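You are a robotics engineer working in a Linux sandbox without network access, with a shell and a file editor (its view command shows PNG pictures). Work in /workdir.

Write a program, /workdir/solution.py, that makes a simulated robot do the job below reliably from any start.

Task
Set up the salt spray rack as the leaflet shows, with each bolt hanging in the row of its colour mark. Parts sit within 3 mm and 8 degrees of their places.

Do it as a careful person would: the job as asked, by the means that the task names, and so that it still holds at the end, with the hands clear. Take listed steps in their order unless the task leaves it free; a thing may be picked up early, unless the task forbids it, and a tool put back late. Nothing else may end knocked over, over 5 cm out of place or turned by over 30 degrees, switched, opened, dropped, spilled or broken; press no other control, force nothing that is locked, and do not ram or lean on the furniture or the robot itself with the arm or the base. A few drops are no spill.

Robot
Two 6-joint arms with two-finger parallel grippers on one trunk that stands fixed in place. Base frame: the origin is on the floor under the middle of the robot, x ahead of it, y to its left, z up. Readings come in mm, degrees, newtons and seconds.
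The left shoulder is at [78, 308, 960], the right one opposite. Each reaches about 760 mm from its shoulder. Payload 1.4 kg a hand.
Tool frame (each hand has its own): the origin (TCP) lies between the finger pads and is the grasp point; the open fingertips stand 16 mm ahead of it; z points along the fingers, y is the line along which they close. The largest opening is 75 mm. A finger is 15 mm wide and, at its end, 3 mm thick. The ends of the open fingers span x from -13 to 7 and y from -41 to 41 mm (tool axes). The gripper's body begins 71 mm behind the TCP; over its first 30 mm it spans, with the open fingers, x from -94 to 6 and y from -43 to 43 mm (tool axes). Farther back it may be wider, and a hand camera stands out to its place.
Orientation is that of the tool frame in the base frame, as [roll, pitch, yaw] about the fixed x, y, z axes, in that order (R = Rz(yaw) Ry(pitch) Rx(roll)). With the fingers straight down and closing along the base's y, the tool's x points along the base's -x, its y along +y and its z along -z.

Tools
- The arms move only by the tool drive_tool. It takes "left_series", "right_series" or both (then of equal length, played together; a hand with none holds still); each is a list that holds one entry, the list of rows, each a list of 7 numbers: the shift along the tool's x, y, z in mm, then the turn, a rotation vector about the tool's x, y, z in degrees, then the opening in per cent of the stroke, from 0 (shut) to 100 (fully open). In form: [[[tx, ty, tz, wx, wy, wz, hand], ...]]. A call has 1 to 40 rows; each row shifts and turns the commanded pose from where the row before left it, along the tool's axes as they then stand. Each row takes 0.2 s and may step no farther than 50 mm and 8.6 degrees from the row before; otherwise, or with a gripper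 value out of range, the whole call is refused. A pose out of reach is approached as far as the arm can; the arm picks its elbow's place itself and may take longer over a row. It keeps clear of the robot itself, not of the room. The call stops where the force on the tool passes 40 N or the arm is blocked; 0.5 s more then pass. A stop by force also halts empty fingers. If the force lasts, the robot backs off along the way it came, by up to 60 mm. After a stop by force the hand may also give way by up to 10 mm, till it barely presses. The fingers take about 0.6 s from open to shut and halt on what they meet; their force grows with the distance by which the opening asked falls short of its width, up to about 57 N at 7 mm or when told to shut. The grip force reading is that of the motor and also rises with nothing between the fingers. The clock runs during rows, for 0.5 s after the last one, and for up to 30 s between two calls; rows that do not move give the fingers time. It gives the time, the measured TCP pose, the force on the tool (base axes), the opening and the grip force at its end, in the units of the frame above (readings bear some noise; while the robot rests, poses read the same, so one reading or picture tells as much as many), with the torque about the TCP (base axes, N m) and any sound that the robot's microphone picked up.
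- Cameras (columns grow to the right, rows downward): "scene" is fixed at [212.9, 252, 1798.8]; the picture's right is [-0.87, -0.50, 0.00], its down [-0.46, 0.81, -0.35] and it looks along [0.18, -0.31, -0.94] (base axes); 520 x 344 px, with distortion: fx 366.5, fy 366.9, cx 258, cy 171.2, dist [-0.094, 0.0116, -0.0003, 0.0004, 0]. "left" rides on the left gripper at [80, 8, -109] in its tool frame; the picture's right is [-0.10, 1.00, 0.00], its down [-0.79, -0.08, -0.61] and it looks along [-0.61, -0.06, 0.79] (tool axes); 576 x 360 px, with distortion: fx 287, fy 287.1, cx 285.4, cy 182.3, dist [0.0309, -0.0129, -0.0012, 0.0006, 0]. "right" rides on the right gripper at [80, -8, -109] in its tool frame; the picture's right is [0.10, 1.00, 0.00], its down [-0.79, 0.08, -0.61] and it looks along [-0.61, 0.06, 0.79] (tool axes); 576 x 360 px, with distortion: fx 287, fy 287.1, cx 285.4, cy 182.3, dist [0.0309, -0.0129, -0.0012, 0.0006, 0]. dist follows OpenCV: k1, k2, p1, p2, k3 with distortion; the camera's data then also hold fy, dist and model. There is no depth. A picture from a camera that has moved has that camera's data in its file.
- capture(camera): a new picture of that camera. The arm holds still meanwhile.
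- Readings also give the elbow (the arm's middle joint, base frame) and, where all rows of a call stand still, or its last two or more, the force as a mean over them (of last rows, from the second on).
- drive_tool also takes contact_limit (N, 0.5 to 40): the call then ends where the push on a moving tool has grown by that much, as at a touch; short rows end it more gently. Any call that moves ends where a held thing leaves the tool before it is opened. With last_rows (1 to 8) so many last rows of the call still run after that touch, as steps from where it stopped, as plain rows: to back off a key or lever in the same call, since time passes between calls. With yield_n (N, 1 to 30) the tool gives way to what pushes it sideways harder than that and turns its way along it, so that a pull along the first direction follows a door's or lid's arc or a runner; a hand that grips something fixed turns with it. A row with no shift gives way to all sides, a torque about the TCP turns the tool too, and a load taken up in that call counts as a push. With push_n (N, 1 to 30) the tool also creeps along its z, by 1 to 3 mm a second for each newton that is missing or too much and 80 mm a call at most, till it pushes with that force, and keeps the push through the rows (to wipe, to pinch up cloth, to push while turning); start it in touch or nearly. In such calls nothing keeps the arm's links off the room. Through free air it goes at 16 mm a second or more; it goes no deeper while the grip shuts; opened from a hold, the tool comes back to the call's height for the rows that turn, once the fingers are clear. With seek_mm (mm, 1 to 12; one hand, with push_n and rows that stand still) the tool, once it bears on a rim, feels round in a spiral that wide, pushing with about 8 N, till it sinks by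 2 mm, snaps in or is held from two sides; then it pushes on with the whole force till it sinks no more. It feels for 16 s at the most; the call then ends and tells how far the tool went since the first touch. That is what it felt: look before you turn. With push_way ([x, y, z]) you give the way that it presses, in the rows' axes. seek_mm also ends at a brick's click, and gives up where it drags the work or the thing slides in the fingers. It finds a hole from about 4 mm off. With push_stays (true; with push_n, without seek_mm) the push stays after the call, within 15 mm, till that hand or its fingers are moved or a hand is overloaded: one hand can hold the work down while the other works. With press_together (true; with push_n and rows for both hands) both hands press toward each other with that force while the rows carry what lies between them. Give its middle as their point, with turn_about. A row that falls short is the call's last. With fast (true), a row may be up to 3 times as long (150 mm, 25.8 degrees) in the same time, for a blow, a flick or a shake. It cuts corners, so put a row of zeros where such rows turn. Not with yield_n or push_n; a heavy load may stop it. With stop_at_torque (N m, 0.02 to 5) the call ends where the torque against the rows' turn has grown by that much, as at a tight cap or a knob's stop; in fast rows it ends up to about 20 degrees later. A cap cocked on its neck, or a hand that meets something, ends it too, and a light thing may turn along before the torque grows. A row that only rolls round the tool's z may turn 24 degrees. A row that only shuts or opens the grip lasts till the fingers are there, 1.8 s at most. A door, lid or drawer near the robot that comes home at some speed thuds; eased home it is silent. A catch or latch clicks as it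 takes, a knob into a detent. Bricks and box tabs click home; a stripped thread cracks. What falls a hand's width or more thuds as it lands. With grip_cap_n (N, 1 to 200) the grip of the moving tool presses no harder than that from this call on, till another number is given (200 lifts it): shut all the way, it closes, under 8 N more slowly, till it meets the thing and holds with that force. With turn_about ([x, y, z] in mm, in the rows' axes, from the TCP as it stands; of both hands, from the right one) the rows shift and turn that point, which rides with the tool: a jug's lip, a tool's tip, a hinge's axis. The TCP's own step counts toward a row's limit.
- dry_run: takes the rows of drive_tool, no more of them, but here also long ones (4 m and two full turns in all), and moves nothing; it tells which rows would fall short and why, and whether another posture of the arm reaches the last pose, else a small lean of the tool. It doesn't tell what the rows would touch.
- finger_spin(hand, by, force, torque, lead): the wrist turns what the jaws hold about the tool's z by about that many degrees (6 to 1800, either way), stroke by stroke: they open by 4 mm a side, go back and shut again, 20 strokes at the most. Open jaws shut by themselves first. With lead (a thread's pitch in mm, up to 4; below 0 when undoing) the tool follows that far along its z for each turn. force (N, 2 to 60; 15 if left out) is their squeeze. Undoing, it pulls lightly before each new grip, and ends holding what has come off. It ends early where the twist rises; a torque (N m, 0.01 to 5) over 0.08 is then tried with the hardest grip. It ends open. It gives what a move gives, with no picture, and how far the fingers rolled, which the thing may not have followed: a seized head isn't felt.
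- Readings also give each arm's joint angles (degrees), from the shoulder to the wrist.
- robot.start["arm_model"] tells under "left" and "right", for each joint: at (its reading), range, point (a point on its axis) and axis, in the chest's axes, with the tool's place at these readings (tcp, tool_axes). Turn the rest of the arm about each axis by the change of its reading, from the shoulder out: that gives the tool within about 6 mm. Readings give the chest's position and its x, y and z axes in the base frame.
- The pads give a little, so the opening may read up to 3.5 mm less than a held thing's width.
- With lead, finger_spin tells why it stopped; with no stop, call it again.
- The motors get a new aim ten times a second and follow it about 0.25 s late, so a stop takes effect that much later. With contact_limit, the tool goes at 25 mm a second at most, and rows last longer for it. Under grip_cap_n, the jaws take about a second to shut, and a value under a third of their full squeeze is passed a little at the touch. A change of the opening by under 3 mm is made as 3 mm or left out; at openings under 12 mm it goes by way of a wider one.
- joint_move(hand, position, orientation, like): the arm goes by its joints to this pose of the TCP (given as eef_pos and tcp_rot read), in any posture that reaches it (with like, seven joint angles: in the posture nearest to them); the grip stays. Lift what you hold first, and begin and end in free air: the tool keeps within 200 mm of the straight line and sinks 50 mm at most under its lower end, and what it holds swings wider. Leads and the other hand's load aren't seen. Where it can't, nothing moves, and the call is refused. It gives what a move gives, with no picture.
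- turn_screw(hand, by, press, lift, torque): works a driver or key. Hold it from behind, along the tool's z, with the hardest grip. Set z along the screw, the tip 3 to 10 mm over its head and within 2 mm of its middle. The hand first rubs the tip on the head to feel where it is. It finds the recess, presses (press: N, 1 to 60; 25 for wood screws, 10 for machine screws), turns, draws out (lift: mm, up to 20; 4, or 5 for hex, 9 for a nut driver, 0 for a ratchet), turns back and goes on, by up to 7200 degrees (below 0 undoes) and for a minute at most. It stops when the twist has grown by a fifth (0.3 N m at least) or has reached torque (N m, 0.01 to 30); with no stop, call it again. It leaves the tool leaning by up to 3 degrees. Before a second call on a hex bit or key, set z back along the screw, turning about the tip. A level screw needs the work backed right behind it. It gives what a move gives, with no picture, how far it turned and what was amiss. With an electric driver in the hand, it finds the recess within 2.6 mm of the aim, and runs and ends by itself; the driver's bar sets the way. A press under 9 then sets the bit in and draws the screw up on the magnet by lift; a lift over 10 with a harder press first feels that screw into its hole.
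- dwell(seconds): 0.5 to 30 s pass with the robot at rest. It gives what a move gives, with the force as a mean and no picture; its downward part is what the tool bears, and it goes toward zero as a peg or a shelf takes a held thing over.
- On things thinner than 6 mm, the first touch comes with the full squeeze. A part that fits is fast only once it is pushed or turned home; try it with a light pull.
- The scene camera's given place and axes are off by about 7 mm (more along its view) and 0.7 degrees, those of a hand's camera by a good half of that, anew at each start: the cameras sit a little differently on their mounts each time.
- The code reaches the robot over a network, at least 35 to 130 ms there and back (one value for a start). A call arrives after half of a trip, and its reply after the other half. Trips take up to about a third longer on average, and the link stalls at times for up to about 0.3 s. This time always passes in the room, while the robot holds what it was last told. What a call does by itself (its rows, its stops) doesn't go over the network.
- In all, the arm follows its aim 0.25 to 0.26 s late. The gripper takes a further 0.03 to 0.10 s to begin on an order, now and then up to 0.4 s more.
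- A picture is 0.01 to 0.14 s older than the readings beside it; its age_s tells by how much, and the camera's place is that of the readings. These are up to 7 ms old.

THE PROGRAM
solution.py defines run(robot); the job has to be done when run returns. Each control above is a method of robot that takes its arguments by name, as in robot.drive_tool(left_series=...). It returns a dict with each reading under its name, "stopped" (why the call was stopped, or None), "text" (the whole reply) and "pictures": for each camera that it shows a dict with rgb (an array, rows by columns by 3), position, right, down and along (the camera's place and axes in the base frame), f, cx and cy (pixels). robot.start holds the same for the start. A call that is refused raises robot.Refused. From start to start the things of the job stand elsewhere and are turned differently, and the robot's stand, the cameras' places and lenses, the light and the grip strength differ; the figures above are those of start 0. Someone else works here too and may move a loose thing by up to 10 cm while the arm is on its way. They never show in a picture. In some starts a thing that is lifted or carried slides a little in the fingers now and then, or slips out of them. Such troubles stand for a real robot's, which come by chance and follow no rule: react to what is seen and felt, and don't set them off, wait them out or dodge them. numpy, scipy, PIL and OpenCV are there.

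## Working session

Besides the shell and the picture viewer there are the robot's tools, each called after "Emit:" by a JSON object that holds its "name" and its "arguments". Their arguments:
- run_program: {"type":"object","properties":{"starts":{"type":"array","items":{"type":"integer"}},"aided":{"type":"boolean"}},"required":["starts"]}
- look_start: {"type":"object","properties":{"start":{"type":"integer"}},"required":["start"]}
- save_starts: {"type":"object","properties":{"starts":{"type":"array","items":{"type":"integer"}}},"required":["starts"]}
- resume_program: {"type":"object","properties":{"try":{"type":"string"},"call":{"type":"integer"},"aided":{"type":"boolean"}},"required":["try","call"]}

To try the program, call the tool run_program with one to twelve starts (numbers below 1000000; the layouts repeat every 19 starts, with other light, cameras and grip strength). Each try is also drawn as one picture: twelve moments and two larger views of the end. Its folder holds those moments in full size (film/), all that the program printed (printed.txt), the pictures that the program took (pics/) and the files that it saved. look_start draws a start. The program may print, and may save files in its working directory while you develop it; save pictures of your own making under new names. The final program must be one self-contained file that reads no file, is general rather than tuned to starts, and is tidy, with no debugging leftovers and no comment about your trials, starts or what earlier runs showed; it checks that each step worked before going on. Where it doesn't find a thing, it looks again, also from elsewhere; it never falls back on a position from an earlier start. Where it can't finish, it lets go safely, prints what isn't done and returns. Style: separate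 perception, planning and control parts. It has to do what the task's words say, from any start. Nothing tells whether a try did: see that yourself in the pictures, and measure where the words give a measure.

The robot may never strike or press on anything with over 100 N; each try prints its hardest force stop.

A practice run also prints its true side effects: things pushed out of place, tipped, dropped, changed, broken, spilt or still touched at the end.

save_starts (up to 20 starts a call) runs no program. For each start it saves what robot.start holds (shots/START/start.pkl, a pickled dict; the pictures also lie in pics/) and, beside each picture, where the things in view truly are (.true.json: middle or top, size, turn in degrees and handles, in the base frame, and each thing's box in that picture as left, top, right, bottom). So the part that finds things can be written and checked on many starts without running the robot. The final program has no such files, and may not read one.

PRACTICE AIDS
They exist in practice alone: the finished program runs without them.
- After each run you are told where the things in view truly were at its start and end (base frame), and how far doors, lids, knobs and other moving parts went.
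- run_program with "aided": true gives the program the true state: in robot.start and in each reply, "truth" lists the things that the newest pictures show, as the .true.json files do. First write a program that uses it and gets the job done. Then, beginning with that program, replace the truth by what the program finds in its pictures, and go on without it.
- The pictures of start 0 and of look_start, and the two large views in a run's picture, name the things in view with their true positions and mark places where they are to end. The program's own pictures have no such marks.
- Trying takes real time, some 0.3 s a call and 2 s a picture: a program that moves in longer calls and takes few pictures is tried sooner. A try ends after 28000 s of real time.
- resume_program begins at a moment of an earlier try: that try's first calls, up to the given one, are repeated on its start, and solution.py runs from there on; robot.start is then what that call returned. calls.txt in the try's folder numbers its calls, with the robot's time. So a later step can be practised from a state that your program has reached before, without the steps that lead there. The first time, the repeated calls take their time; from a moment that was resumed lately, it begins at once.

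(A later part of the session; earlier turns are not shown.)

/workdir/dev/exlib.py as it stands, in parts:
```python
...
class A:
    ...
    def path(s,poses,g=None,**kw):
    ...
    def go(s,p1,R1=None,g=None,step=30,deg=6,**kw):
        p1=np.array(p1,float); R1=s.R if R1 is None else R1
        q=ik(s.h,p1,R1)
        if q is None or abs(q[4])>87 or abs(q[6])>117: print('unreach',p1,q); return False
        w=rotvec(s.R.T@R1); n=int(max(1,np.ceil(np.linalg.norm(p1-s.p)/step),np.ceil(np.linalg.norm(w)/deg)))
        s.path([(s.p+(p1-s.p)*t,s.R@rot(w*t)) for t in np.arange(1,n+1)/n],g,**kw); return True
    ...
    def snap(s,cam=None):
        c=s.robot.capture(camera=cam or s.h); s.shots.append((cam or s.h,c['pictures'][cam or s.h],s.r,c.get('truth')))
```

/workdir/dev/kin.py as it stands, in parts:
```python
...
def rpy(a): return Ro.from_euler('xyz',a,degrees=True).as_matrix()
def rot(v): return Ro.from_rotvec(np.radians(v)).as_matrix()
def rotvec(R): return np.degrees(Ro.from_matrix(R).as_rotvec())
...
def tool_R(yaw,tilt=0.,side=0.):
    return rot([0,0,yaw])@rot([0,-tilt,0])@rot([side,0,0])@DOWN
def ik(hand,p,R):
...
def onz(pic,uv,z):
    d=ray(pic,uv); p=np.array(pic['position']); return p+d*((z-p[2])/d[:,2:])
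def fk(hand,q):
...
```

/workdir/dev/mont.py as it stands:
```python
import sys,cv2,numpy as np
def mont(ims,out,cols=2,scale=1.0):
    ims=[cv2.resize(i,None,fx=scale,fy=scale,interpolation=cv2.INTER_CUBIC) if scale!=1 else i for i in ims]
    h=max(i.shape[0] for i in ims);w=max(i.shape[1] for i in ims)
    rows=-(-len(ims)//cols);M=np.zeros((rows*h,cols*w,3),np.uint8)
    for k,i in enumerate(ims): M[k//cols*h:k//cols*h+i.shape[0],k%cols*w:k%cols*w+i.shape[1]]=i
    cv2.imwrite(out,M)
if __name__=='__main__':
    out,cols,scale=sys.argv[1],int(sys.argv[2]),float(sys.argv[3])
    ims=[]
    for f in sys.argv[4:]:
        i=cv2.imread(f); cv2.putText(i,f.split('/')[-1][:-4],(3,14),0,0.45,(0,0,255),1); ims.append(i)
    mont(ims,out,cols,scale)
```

View /workdir/v/a.png

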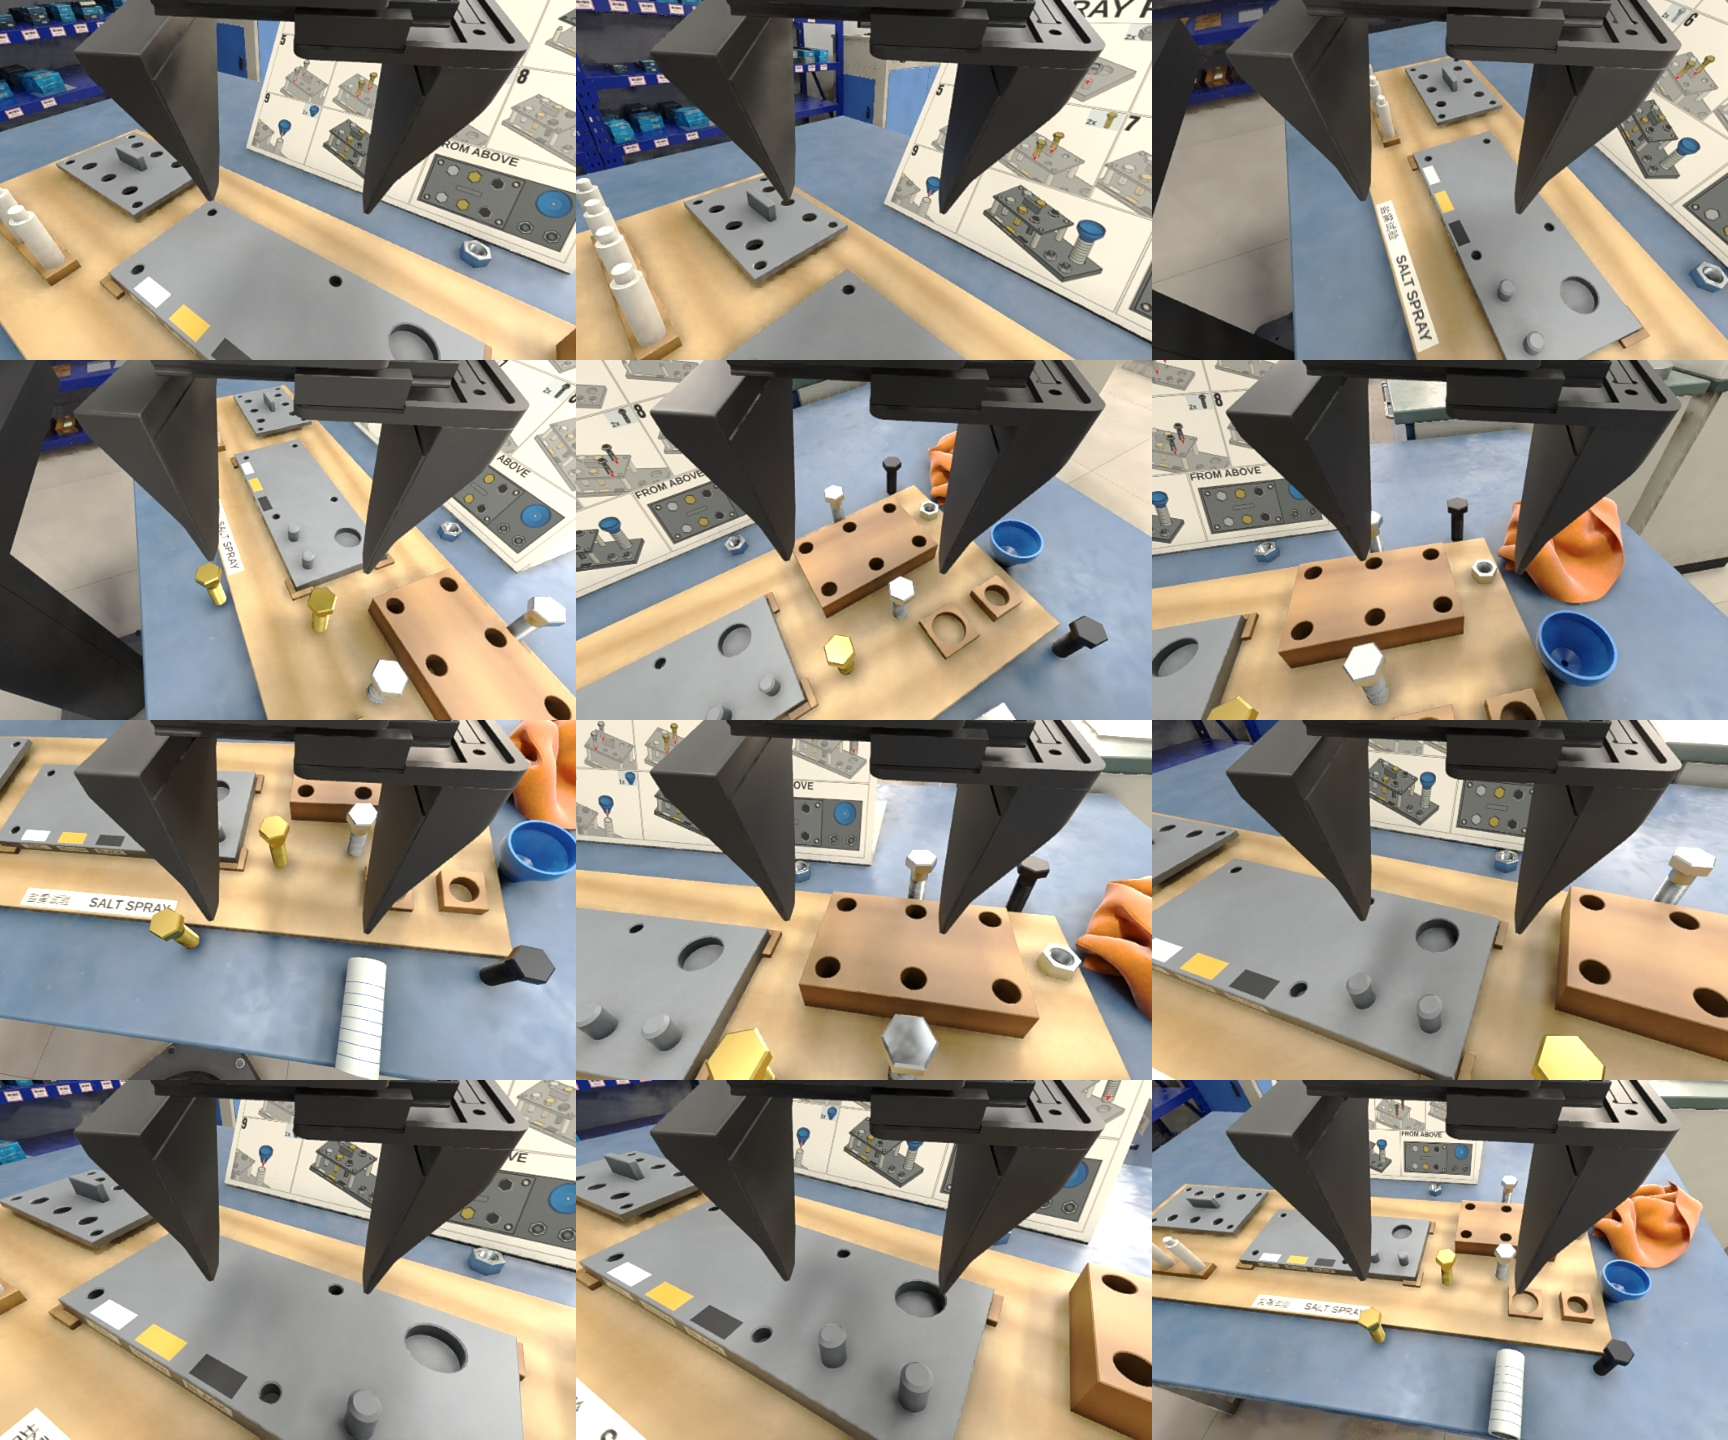

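View /workdir/v/b.png

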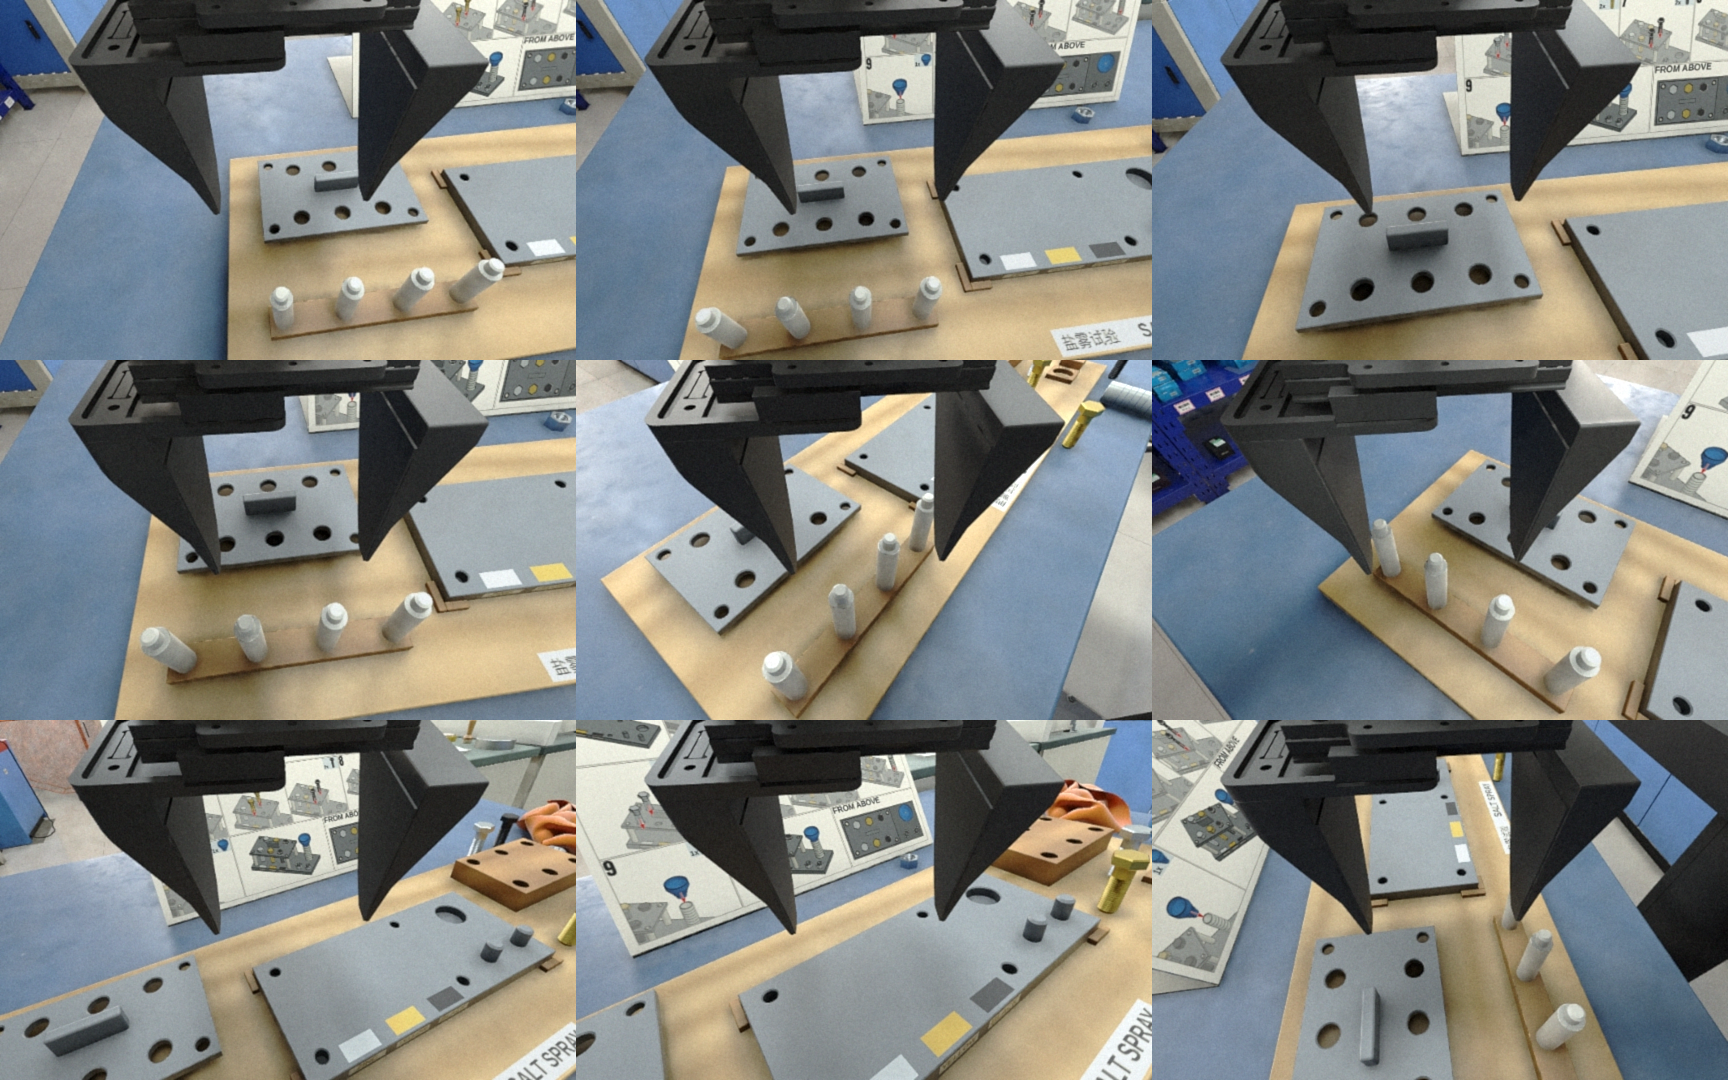

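```bash
cd /workdir/dev; cat > g0.py <<'E'
from kin import *
import pickle
np.set_printoptions(precision=2,suppress=True,linewidth=170)
class View:
    def __init__(s,pic):
        s.K=np.array([[pic['f'],0,pic['cx']],[0,pic['fy'],pic['cy']],[0,0,1]])
        h,w=pic['rgb'].shape[:2]
        mx,my=cv2.initUndistortRectifyMap(s.K,np.array(pic['dist'],float),None,s.K,(w,h),cv2.CV_32FC1)
        s.rgb=cv2.remap(pic['rgb'],mx,my,cv2.INTER_CUBIC,borderMode=cv2.BORDER_REPLICATE)
        s.free=(mx>1)&(my>1)&(mx<w-2)&(my<h-2)
        u,_,vt=np.linalg.svd(np.column_stack([pic['right'],pic['down'],pic['along']])); s.R=u@vt; s.p=np.array(pic['position'],float)
        s.R0,s.p0=s.R.copy(),s.p.copy()
        im=cv2.GaussianBlur(s.rgb.astype(np.float32),(0,0),0.7)
        gx=cv2.Scharr(im,-1,1,0)/32; gy=cv2.Scharr(im,-1,0,1)/32
        s.J=np.dstack([(gx*gx).mean(2),(gx*gy).mean(2),(gy*gy).mean(2)])
        s.w,s.h=w,h
    def proj(s,P):
        c=(P-s.p)@s.R; z=np.maximum(c[...,2:],1)
        return c[...,:2]/z*[s.K[0,0],s.K[1,1]]+s.K[:2,2]
    def ok(s,uv):
        i=np.round(uv).astype(int); ins=(i[...,0]>=0)&(i[...,0]<s.w)&(i[...,1]>=0)&(i[...,1]<s.h)
        return ins&s.free[np.clip(i[...,1],0,s.h-1),np.clip(i[...,0],0,s.w-1)]
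    def search(s,P,T,rng):
        uv=s.proj(P); t=s.proj(P+.3*T)-uv; t/=np.linalg.norm(t,axis=1,keepdims=True)+1e-9; n=np.column_stack([-t[:,1],t[:,0]])
        d=np.arange(-rng,rng+.01,.5); S=(uv[:,None]+d[None,:,None]*n[:,None]).astype(np.float32)
        J=cv2.remap(s.J,S[...,0],S[...,1],cv2.INTER_LINEAR)
        en=J[...,0]*n[:,:1]**2+2*J[...,1]*n[:,:1]*n[:,1:]+J[...,2]*n[:,1:]**2
        e=np.sqrt(np.maximum(en-2*(J[...,0]+J[...,2]-en),0))*s.ok(S)
        pk=np.zeros_like(e); pk[:,1:-1]=(e[:,1:-1]>e[:,:-2])&(e[:,1:-1]>=e[:,2:])
        sc=pk*e/(e+6)*np.exp(-.5*(d/(.7*rng))**2); k=np.clip(sc.argmax(1),1,len(d)-2); i=np.arange(len(P))
        a,b,c=e[i,k-1],e[i,k],e[i,k+1]; off=d[k]+.5*np.clip(.5*(a-c)/np.minimum(a-2*b+c,-1e-6),-1,1)
        w=b/(b+6)*(b>2.5)*(sc.max(1)>0)*s.ok(uv)
        return uv,n,off,w
def seg(a,b,step=5):
    a,b=np.array(a,float),np.array(b,float); L=np.linalg.norm(b-a); n=max(2,int(L/step)); t=(np.arange(n)+.5)/n
    return a+t[:,None]*(b-a),np.tile((b-a)/L,(n,1))
def cat(l): return np.vstack([x[0] for x in l]),np.vstack([x[1] for x in l])
def rect(x0,x1,y0,y1,z,step=5):
    c=[(x0,y0,z),(x1,y0,z),(x1,y1,z),(x0,y1,z)]; return cat([seg(c[i],c[(i+1)%4],step) for i in range(4)])
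def circ(x,y,z,r,n=16):
    a=np.arange(n)*2*np.pi/n; return np.column_stack([x+r*np.cos(a),y+r*np.sin(a),np.full(n,z)]),np.column_stack([-np.sin(a),np.cos(a),0*a])
def icp(v,P,T,rngs=(10,8,6,4,3,2,2)):
    for rng in rngs:
        k=v.ok(v.proj(P))&((P-v.p)@v.R[:,2]>20); Pk,Tk=P[k],T[k]
        if k.sum()<20: return 0
        uv,n,off,w=v.search(Pk,Tk,rng)
        c=(Pk-v.p)@v.R; f=v.K[0,0]
        g=np.column_stack([n[:,0]*f/c[:,2],n[:,1]*f/c[:,2],-f*(n[:,0]*c[:,0]+n[:,1]*c[:,1])/c[:,2]**2])
        A=np.hstack([-g,np.radians(np.cross(g,c))]); x=np.zeros(6)
        for it in range(4):
            ww=w/(1+((off-A@x)/(rng/4))**2)
            x=np.linalg.solve(A.T@(A*ww[:,None])+np.diag([.02]*3+[.1]*3)*rng/4,A.T@(ww*off))
        v.p=v.p+v.R@x[:3]; v.R=v.R@rot(x[3:])
    return (w*np.exp(-off**2/2)).sum()
def locate(v,P,T):
    best=(-1,); R0,p0=v.R.copy(),v.p.copy(); res=[]
    for a in (-4,-2,0,2,4):
      for b in (-4,-2,0,2,4):
        for c in (-3,0,3):
            v.R,v.p=R0@rot([a,b,c]),p0.copy(); sc=icp(v,P[::2],T[::2],(10,7,4,2))
            if sc>best[0]: best=(sc,v.R,v.p)
    v.R,v.p=best[1:]; return icp(v,P,T)
def gmask(v):
    dark=cv2.GaussianBlur(v.rgb,(0,0),1).max(2)<0
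    m=np.zeros((v.h,v.w),np.uint8)
    if v.hand=='right': poly=[(0,360),(40,310),(95,235),(205,143),(217,146),(200,290),(285,295),(285,335),(355,335),(357,160),(368,155),(420,215),(470,250),(505,300),(490,360)]
    else: poly=[(60,360),(62,300),(100,250),(150,215),(205,155),(218,160),(220,335),(288,335),(288,295),(372,285),(355,146),(368,143),(480,235),(535,310),(560,360)]
    cv2.fillPoly(m,[np.array(poly)],1); v.free&=cv2.dilate(m,np.ones((15,15),np.uint8))==0
def load(f):
    al,ash,bl,bsh=pickle.load(open(f,'rb')); vs=[]
    for cam,pic,r,_ in ash+bsh:
        v=View(pic); v.hand=cam; v.r=r
        if cam!='scene': gmask(v)
        vs.append(v)
    return vs
def draw(v,P,sc=1,col=(0,0,255)):
    im=cv2.resize(v.rgb[...,::-1],None,fx=sc,fy=sc,interpolation=cv2.INTER_CUBIC)
    uv=v.proj(P); 
    for u in uv[v.ok(uv)]: cv2.circle(im,tuple(np.round((u+.5)*sc-.5).astype(int)),0 if sc<2 else 1,col,-1)
    return np.ascontiguousarray(im[::-1,::-1])
def ortho(vs,z,x0,x1,y0,y1,sc,O):
    X,Y=np.meshgrid(np.arange(x1,x0,-1/sc),np.arange(y1,y0,-1/sc),indexing='ij'); P=np.dstack([X,Y,0*X+z])+O
    acc=0;W=1e-12
    for v in vs:
        uv=v.proj(P).astype(np.float32); d=P-v.p; D=np.linalg.norm(d,axis=2)
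        w=v.ok(uv)*(d@v.R[:,2]>20)*((v.p[2]-z)/D*(200/D)**2)**3
        acc=acc+w[...,None]*cv2.remap(v.rgb,uv[...,0],uv[...,1],cv2.INTER_CUBIC); W=W+w
    im=np.ascontiguousarray((acc/W[...,None]).astype(np.uint8)[...,::-1])
    for x in range(int(np.ceil(x0/20)*20),x1,20):
        cv2.putText(im,str(x),(0,int((x1-x)*sc)+4),0,.4,(0,0,255),1)
        for y in range(int(np.ceil(y0/20)*20),y1,20): cv2.circle(im,(int((y1-y)*sc),int((x1-x)*sc)),1,(0,0,255),-1)
    for y in range(int(np.ceil(y0/40)*40),y1,40): cv2.putText(im,str(y),(int((y1-y)*sc)-12,12),0,.4,(0,0,255),1)
    return im
if __name__=='__main__':
    from mont import mont
    vs=load('../runs/004_start0/ex.pkl'); O=np.array([510,-85,0])
    P,T=cat([rect(-130,130,-400,400,752,10),rect(-60,60,-140,140,766,4),rect(-6,106,188,362,766,4)]); P=P+O
    for i,v in enumerate(vs):
        sc=locate(v,P,T); print(i,v.hand,round(sc),v.p-v.p0,rotvec(v.R@v.R0.T))
    pickle.dump([(v.R,v.p) for v in vs],open('poses0.pkl','wb'))
    mont([draw(v,P) for v in vs],'../v/a.png',5,.66)
E
time python3 g0.py
```

```text
0 right 132 [ -2.91 -10.21  -4.54] [ 2.6  -1.53  3.34]
1 right 224 [ -2.64 -11.81  -3.87] [ 2.64 -0.69  3.26]
2 right 174 [3.91 0.34 4.67] [0.47 2.03 2.67]
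3 right 168 [-1.83 -3.85 -5.99] [ 0.42 -0.98  3.37]
4 right 142 [  2.25 -11.56  -2.9 ] [ 0.01 -0.24  3.47]
5 right 217 [ 4.4  -5.31 -8.37] [ 2.63 -0.03  3.47]
6 right 206 [ 3.21 -5.81 -7.69] [ 2.74 -0.78  3.32]
7 right 111 [-10.25  -8.34  -0.92] [ 2.36 -1.71  3.53]
8 right 64 [ -8.74 -14.92  -3.28] [ 2.71 -1.2   3.69]
9 right 123 [-9.31  0.02 -4.59] [ 2.14 -2.62  1.85]
10 right 86 [-7.09 -8.05 -6.09] [ 1.39 -1.91  3.23]
11 right 165 [ -1.12 -12.99  -7.04] [ 2.1  -0.98  3.73]
12 right 163 [  1.52 -11.35  -5.3 ] [ 1.19 -0.33  3.65]
13 right 141 [  1.07 -11.93  -6.46] [ 1.43 -0.52  3.84]
14 right 257 [-3.07 -9.15 -5.32] [ 2.52 -1.53  3.52]
15 scene 354 [-30.39  -0.99  -2.61] [ 0.42 -1.97 -0.32]
16 left 185 [-8.4   3.2  -2.55] [ 0.15 -2.08 -1.8 ]
17 left 196 [-8.03  2.79 -1.27] [-0.01 -1.82 -1.8 ]
18 left 151 [-9.97 -1.05 -2.23] [ 0.48 -1.98 -1.81]
19 left 106 [-7.1  25.55 -3.16] [-0.04 -1.73 -1.84]
20 left 175 [-3.29  3.32 -1.42] [-0.12 -1.67 -1.64]
21 left 128 [-10.93  -6.4   -3.1 ] [ 0.54 -1.75 -1.9 ]
22 left 193 [-8.4   3.61 -7.09] [ 0.07 -2.27 -1.27]
23 left 136 [-7.01  5.69 -7.58] [ 0.28 -2.49 -1.66]
24 left 143 [2.17 0.48 1.18] [-0.49 -1.28 -1.91]
25 left 167 [-7.61  2.31 -2.19] [ 0.57 -1.88 -2.13]
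real	0m8.699s
user	0m8.438s
sys	0m0.408s
```

View /workdir/v/a.png

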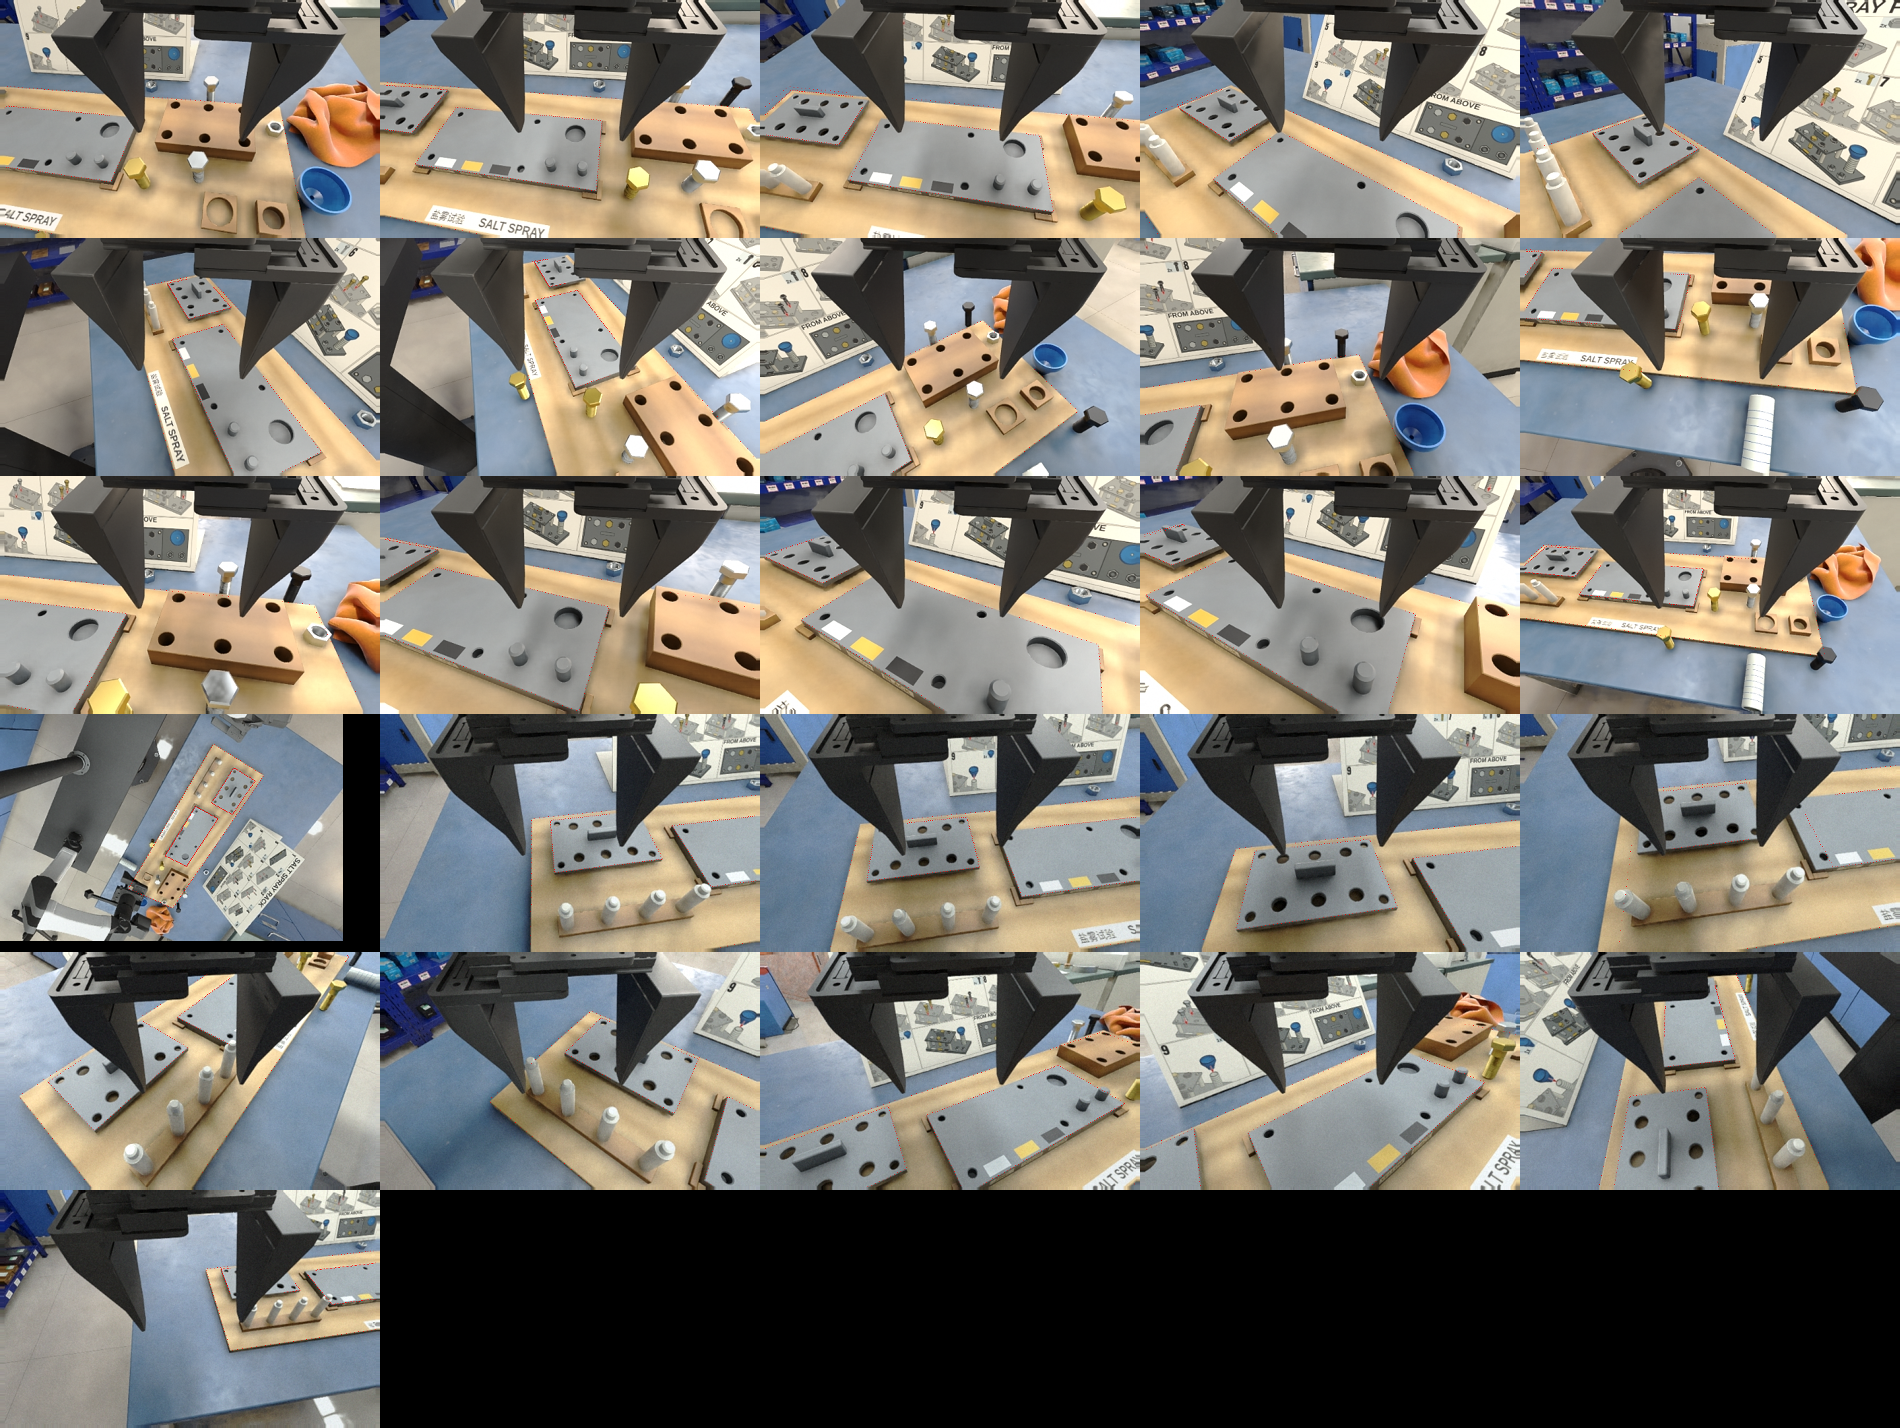

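```bash
cd /workdir/dev; python3 - <<'E'
from g0 import *
vs=load('../runs/004_start0/ex.pkl'); O=np.array([510,-85,0])
for v,(R,p) in zip(vs,pickle.load(open('poses0.pkl','rb'))): v.R,v.p=R,p
g=[vs[i] for i in (0,1,3,5,6,7,11,12,13,14,16,17,18,20,22,25)]
a=ortho(g,766,-140,140,-160,410,2.8,O); b=ortho([vs[i] for i in (0,1,6,7,14)],782,-20,120,-410,-130,2.8,O);c=ortho([vs[i] for i in (0,7,14)],760,-140,0,-410,-130,2.8,O)
d=np.hstack([b,c]); d=np.pad(d,((0,0),(0,a.shape[1]-d.shape[1]),(0,0)))
cv2.imwrite('../v/a.png',np.vstack([a,d]))
E
```

```text
(no output)
```

View /workdir/v/a.png

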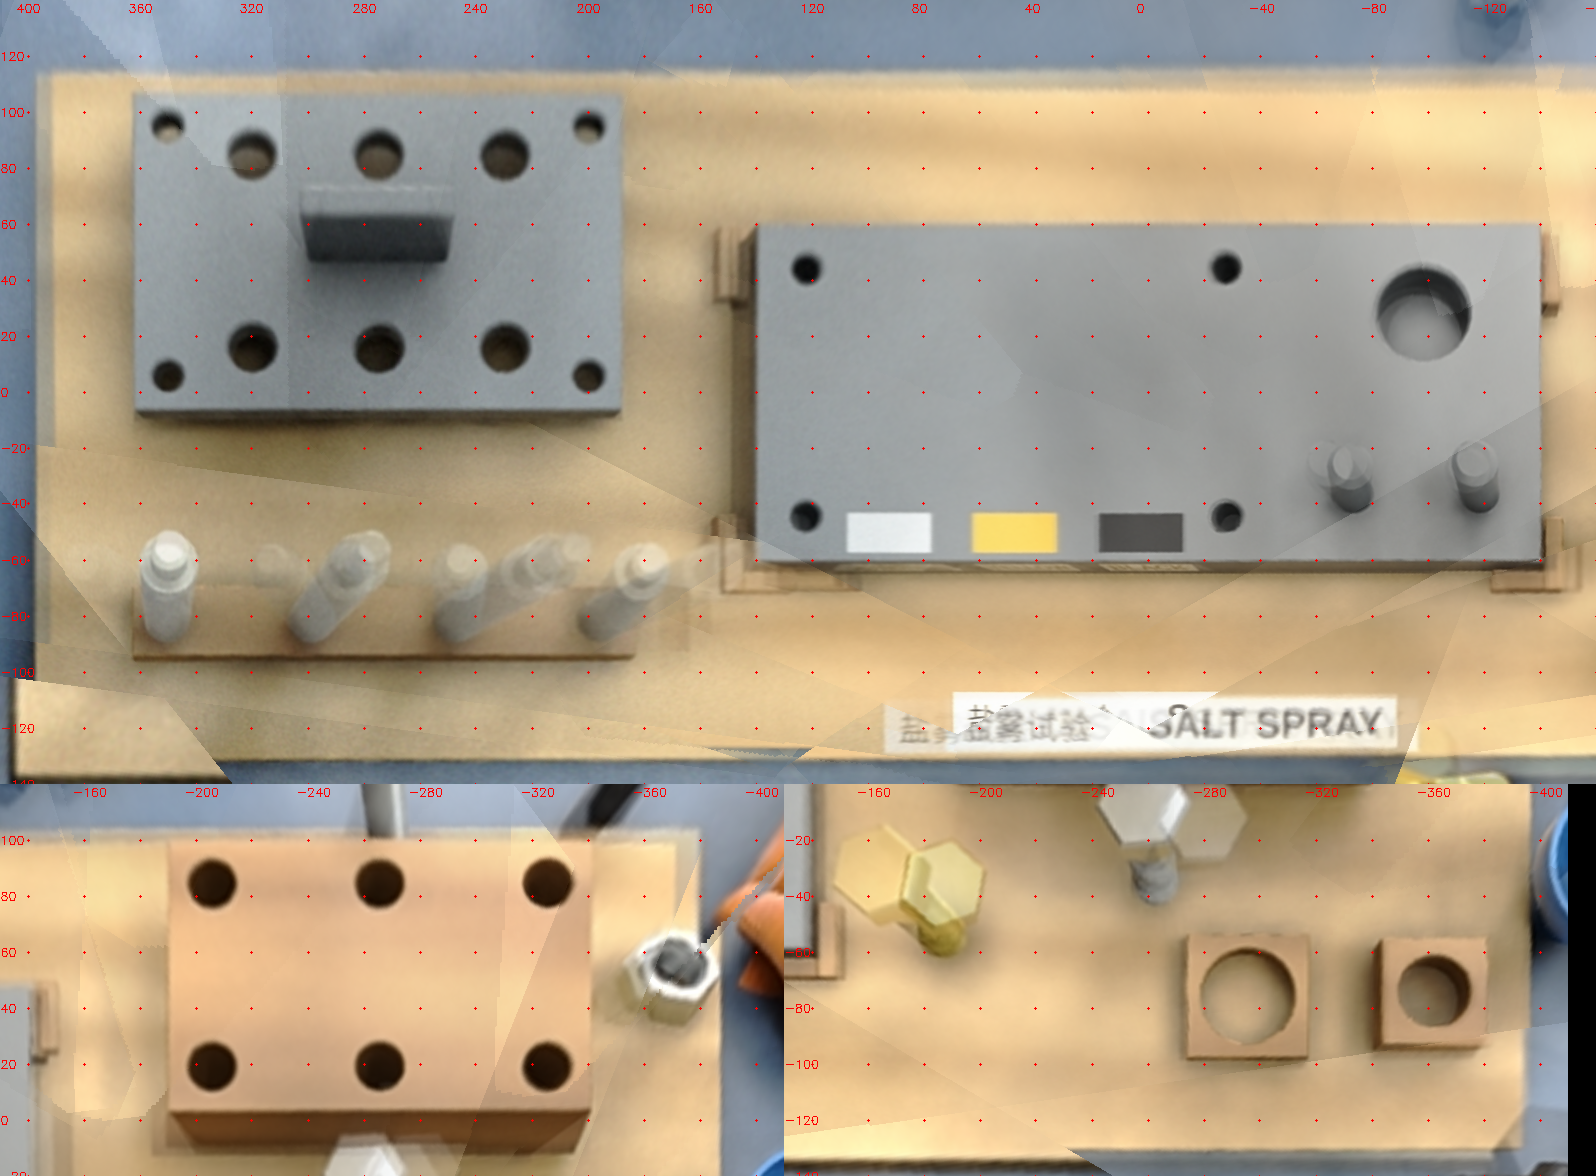

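```bash
cd /workdir/dev; cat > ex3.py <<'E'
def run(robot):
    a=A(robot,'right'); b=A(robot,'left')
    a.go([330,-330,900],tool_R(0,0))
    for g in (100,70,45,20,0):
        a.go(a.p,g=g); a.snap()
    a.go(a.p,g=100)
    a.go([380,-50,950],tool_R(0,0))
    for p,y,t in [([340,130,1050],-85,45),([300,110,1000],-70,55),([260,60,1020],-45,55),([400,150,1000],-100,50)]:
        if b.go(p,tool_R(y,t)): b.snap()
    b.go([300,110,1000],tool_R(-70,55))
    a.go([380,-120,950],tool_R(-50,0)); b.snap()
    a.go([380,-120,950],tool_R(-80,0)); b.snap()
    a.go([330,-120,950],tool_R(100,0)); b.snap()
    b.go([300,400,1000],tool_R(0,0))
    a.go([480,-200,900],tool_R(10,15))
    n0=len(a.log)
    rng=np.random.default_rng(0)
    # repeated vertical approaches
    for k in range(6):
        a.go([480,-200,915]); a.go([480,-200,900],step=3)
    # decaying dither
    for k in range(8):
        p=np.array([480,-200,900.])+rng.uniform(-15,15,3); q=ik('right',p,a.R); R=a.R
        amp=np.array([.9,2,0,1.5,1.8,1.2,1.2])*[1,1,1,-1,1,1,1]
        a.path([fk('right',q+amp*f*(-1)**i) for i,f in enumerate(np.linspace(1,0.2,8))]+[(p,R)])
    # pulses
    for j,amps in ((0,(.4,.6,.8,1.)),(1,(1.2,1.5,1.8,2.2)),(3,(.8,1.1,1.4,1.8)),(4,(1,1.4,1.8,2.4)),(5,(.7,1,1.3,1.6))):
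        for am in amps:
            for sg in (1,1,-1,-1):
                r=a.r; q=ik('right',np.array(r['right_eef_pos']),rpy(r['right_tcp_rot'])); q[3]-=.3
                d=np.zeros(7); d[j]=am*sg
                a.path([fk('right',q),fk('right',q+d),fk('right',q)])
    pickle.dump((a.log[n0:],a.shots,b.log,b.shots),open('ex.pkl','wb'))
E
cat kin.py exlib.py ex3.py > ../solution.py
```

```text
(no output)
```

Emit:
{"name": "run_program", "arguments": {"starts": [0]}}

```text
start 0: the program ran to its end; ended at 166 s after 130 calls; force stops 0; side effects: none; picture: runs/005_start0/film.png
truly, at the start (base frame, mm): plated sample nut middle [679.0, -213.0, 747.0], turned 103.0 degrees; plated sample nut middle [578.0, -465.0, 759.0], turned -10.0 degrees; rack post middle [430.0, 265.0, 792.0], turned -90.0 degrees; rack post middle [430.0, 213.0, 792.0], turned -90.0 degrees; rack post middle [430.0, 161.0, 792.0], turned -90.0 degrees; rack post middle [430.0, 109.0, 792.0], turned -90.0 degrees; rack deck middle [560.0, 190.0, 775.0], turned -90.0 degrees; zinc sample bolt middle [633.0, -351.0, 782.0], turned 69.0 degrees; zinc sample bolt middle [477.0, -347.0, 782.0], turned 123.0 degrees; yellow sample bolt middle [365.0, -192.0, 770.0], turned -142.0 degrees; yellow sample bolt middle [458.0, -270.0, 782.0], turned -101.0 degrees; black sample bolt middle [655.0, -453.0, 770.0], turned -39.0 degrees; black sample bolt middle [363.0, -467.0, 770.0], turned -67.0 degrees; fog collector tube middle [318.0, -358.0, 756.0], turned -94.0 degrees; fog collector funnel middle [471.0, -503.0, 764.0], turned 76.0 degrees
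truly, at the end (base frame, mm): plated sample nut middle [679.0, -213.0, 747.0], turned 103.0 degrees; rack post middle [430.0, 265.0, 792.0], turned -90.0 degrees; rack post middle [430.0, 213.0, 792.0], turned -90.0 degrees; rack post middle [430.0, 161.0, 792.0], turned -90.0 degrees; rack post middle [430.0, 109.0, 792.0], turned -90.0 degrees; rack deck middle [560.0, 190.0, 775.0], turned -90.0 degrees; zinc sample bolt middle [633.0, -351.0, 782.0], turned 69.0 degrees; zinc sample bolt middle [477.0, -347.0, 782.0], turned 123.0 degrees; yellow sample bolt middle [365.0, -192.0, 770.0], turned -142.0 degrees; yellow sample bolt middle [458.0, -270.0, 782.0], turned -101.0 degrees; black sample bolt middle [655.0, -453.0, 770.0], turned -39.0 degrees; black sample bolt middle [363.0, -467.0, 770.0], turned -67.0 degrees; fog collector tube middle [318.0, -358.0, 756.0], turned -94.0 degrees; fog collector funnel middle [471.0, -503.0, 764.0], turned 76.0 degrees; salt spray rack work board middle [510.0, -85.0, 761.0], turned -90.0 degrees; salt spray rack base middle [510.0, -85.0, 770.0], turned -90.0 degrees
```

```bash
cd /workdir/dev; python3 - <<'E'
from kin import *
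import pickle,glob
np.set_printoptions(precision=2,suppress=True,linewidth=170)
al,ash,bl,bsh=pickle.load(open(sorted(glob.glob('../runs/*/ex.pkl'))[-1],'rb'))
Q=[ik('right',np.array(r['right_eef_pos']),rpy(r['right_tcp_rot'])) for p,R,r in al]
for i in list(range(1,12,2))+list(range(12,20)):
    p,R,r=al[i]; print(i,np.array(r['right_eef_pos'])-p,Q[i]-ik('right',p,R))
i=20
for j,amps in ((0,(.4,.6,.8,1.)),(1,(1.2,1.5,1.8,2.2)),(3,(.8,1.1,1.4,1.8)),(4,(1,1.4,1.8,2.4)),(5,(.7,1,1.3,1.6))):
    for am in amps:
        D=np.array([Q[i+k]-Q[i+k-1] for k in range(4)]); i+=4
        print(j,am,D[:,j],'others',np.abs(np.delete(D,j,1)).max(0))
from mont import mont
mont([s[1]['rgb'][::-1,::-1,::-1] for s in ash+bsh],'../v/a.png',3)
E
```

```text
1 [-1.   2.5  7.3] [ 0.21 -0.95  0.   -0.13  0.46 -0.52 -0.58]
3 [-0.2  2.8  7.8] [ 0.22 -0.77  0.   -0.54  0.68 -0.52 -0.56]
5 [-0.9  1.9  6.5] [ 0.13 -0.84  0.   -0.14  0.45 -0.52 -0.56]
7 [-1.4  1.6  5.7] [ 0.14 -0.84  0.    0.04  0.38 -0.42 -0.54]
9 [-0.9  1.9  6.5] [ 0.17 -0.83  0.   -0.14  0.46 -0.41 -0.52]
11 [-1.   1.8  6.7] [ 0.16 -0.87  0.   -0.14  0.48 -0.42 -0.53]
12 [-0.51 -0.19 -2.23] [-0.09 -0.03  0.    0.56 -0.54 -0.25 -0.18]
13 [-1.2  -0.8  -1.68] [-0.07 -0.07  0.    0.48 -0.21 -0.06 -0.16]
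14 [-2.   -0.08  0.19] [ 0.05 -0.37  0.    0.54 -0.07 -0.02 -0.05]
15 [-1.15 -1.48 -0.18] [-0.19 -0.15  0.    0.28  0.07 -0.14 -0.08]
16 [-1.02 -1.21 -4.59] [-0.13  0.24  0.    0.64 -0.48  0.01  0.07]
17 [-1.27 -0.4  -1.64] [-0.05 -0.06  0.    0.45 -0.2  -0.08  0.15]
18 [-1.29  0.02 -1.25] [ 0.04 -0.12  0.    0.48 -0.25  0.06  0.23]
19 [-1.33 -1.12 -2.22] [-0.11  0.01  0.    0.47 -0.18 -0.    0.09]
0 0.4 [-0.07 -0.09  0.07  0.  ] others [0.02 0.   0.07 0.07 0.12 0.07]
0 0.6 [-0.06 -0.01 -0.01  0.01] others [0.01 0.   0.09 0.08 0.1  0.04]
0 0.8 [-0.    0.05 -0.09 -0.11] others [0.05 0.   0.06 0.03 0.03 0.1 ]
0 1.0 [ 0.1   0.09 -0.06 -0.22] others [0.1  0.   0.11 0.08 0.03 0.1 ]
1 1.2 [-0.1   0.2  -0.03 -0.04] others [0.29 0.   0.2  0.16 0.16 0.18]
1 1.5 [-0.07 -0.03 -0.16 -0.22] others [0.11 0.   0.14 0.18 0.11 0.09]
1 1.8 [-0.01  0.23 -0.23 -0.29] others [0.2  0.   0.13 0.12 0.1  0.11]
1 2.2 [ 0.46  0.4  -0.73 -0.49] others [0.16 0.   0.1  0.14 0.08 0.04]
3 0.8 [ 0.17  0.44  0.04 -0.02] others [0.07 0.11 0.   0.16 0.12 0.07]
3 1.1 [-0.02  0.07 -0.31 -0.11] others [0.08 0.07 0.   0.08 0.1  0.07]
3 1.4 [ 0.36  0.39 -0.19 -0.2 ] others [0.1  0.05 0.   0.07 0.12 0.07]
3 1.8 [ 0.48  1.15 -0.28 -0.53] others [0.11 0.08 0.   0.19 0.09 0.12]
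4 1 [ 0.36  0.27 -0.11 -0.18] others [0.06 0.09 0.   0.11 0.11 0.05]
4 1.4 [ 0.29  0.32 -0.4  -0.51] others [0.14 0.11 0.   0.13 0.17 0.09]
4 1.8 [ 0.7   0.42 -0.22 -0.26] others [0.13 0.14 0.   0.23 0.13 0.07]
4 2.4 [ 0.76  0.45 -0.27 -0.73] others [0.08 0.12 0.   0.18 0.07 0.02]
5 0.7 [ 0.02  0.03 -0.11 -0.2 ] others [0.13 0.04 0.   0.13 0.1  0.09]
5 1 [ 0.22  0.32 -0.02 -0.11] others [0.18 0.08 0.   0.16 0.19 0.12]
5 1.3 [ 0.34  0.12 -0.19 -0.38] others [0.16 0.08 0.   0.14 0.12 0.16]
5 1.6 [ 0.42  0.4  -0.4  -0.29] others [0.1  0.07 0.   0.05 0.09 0.1 ]
```

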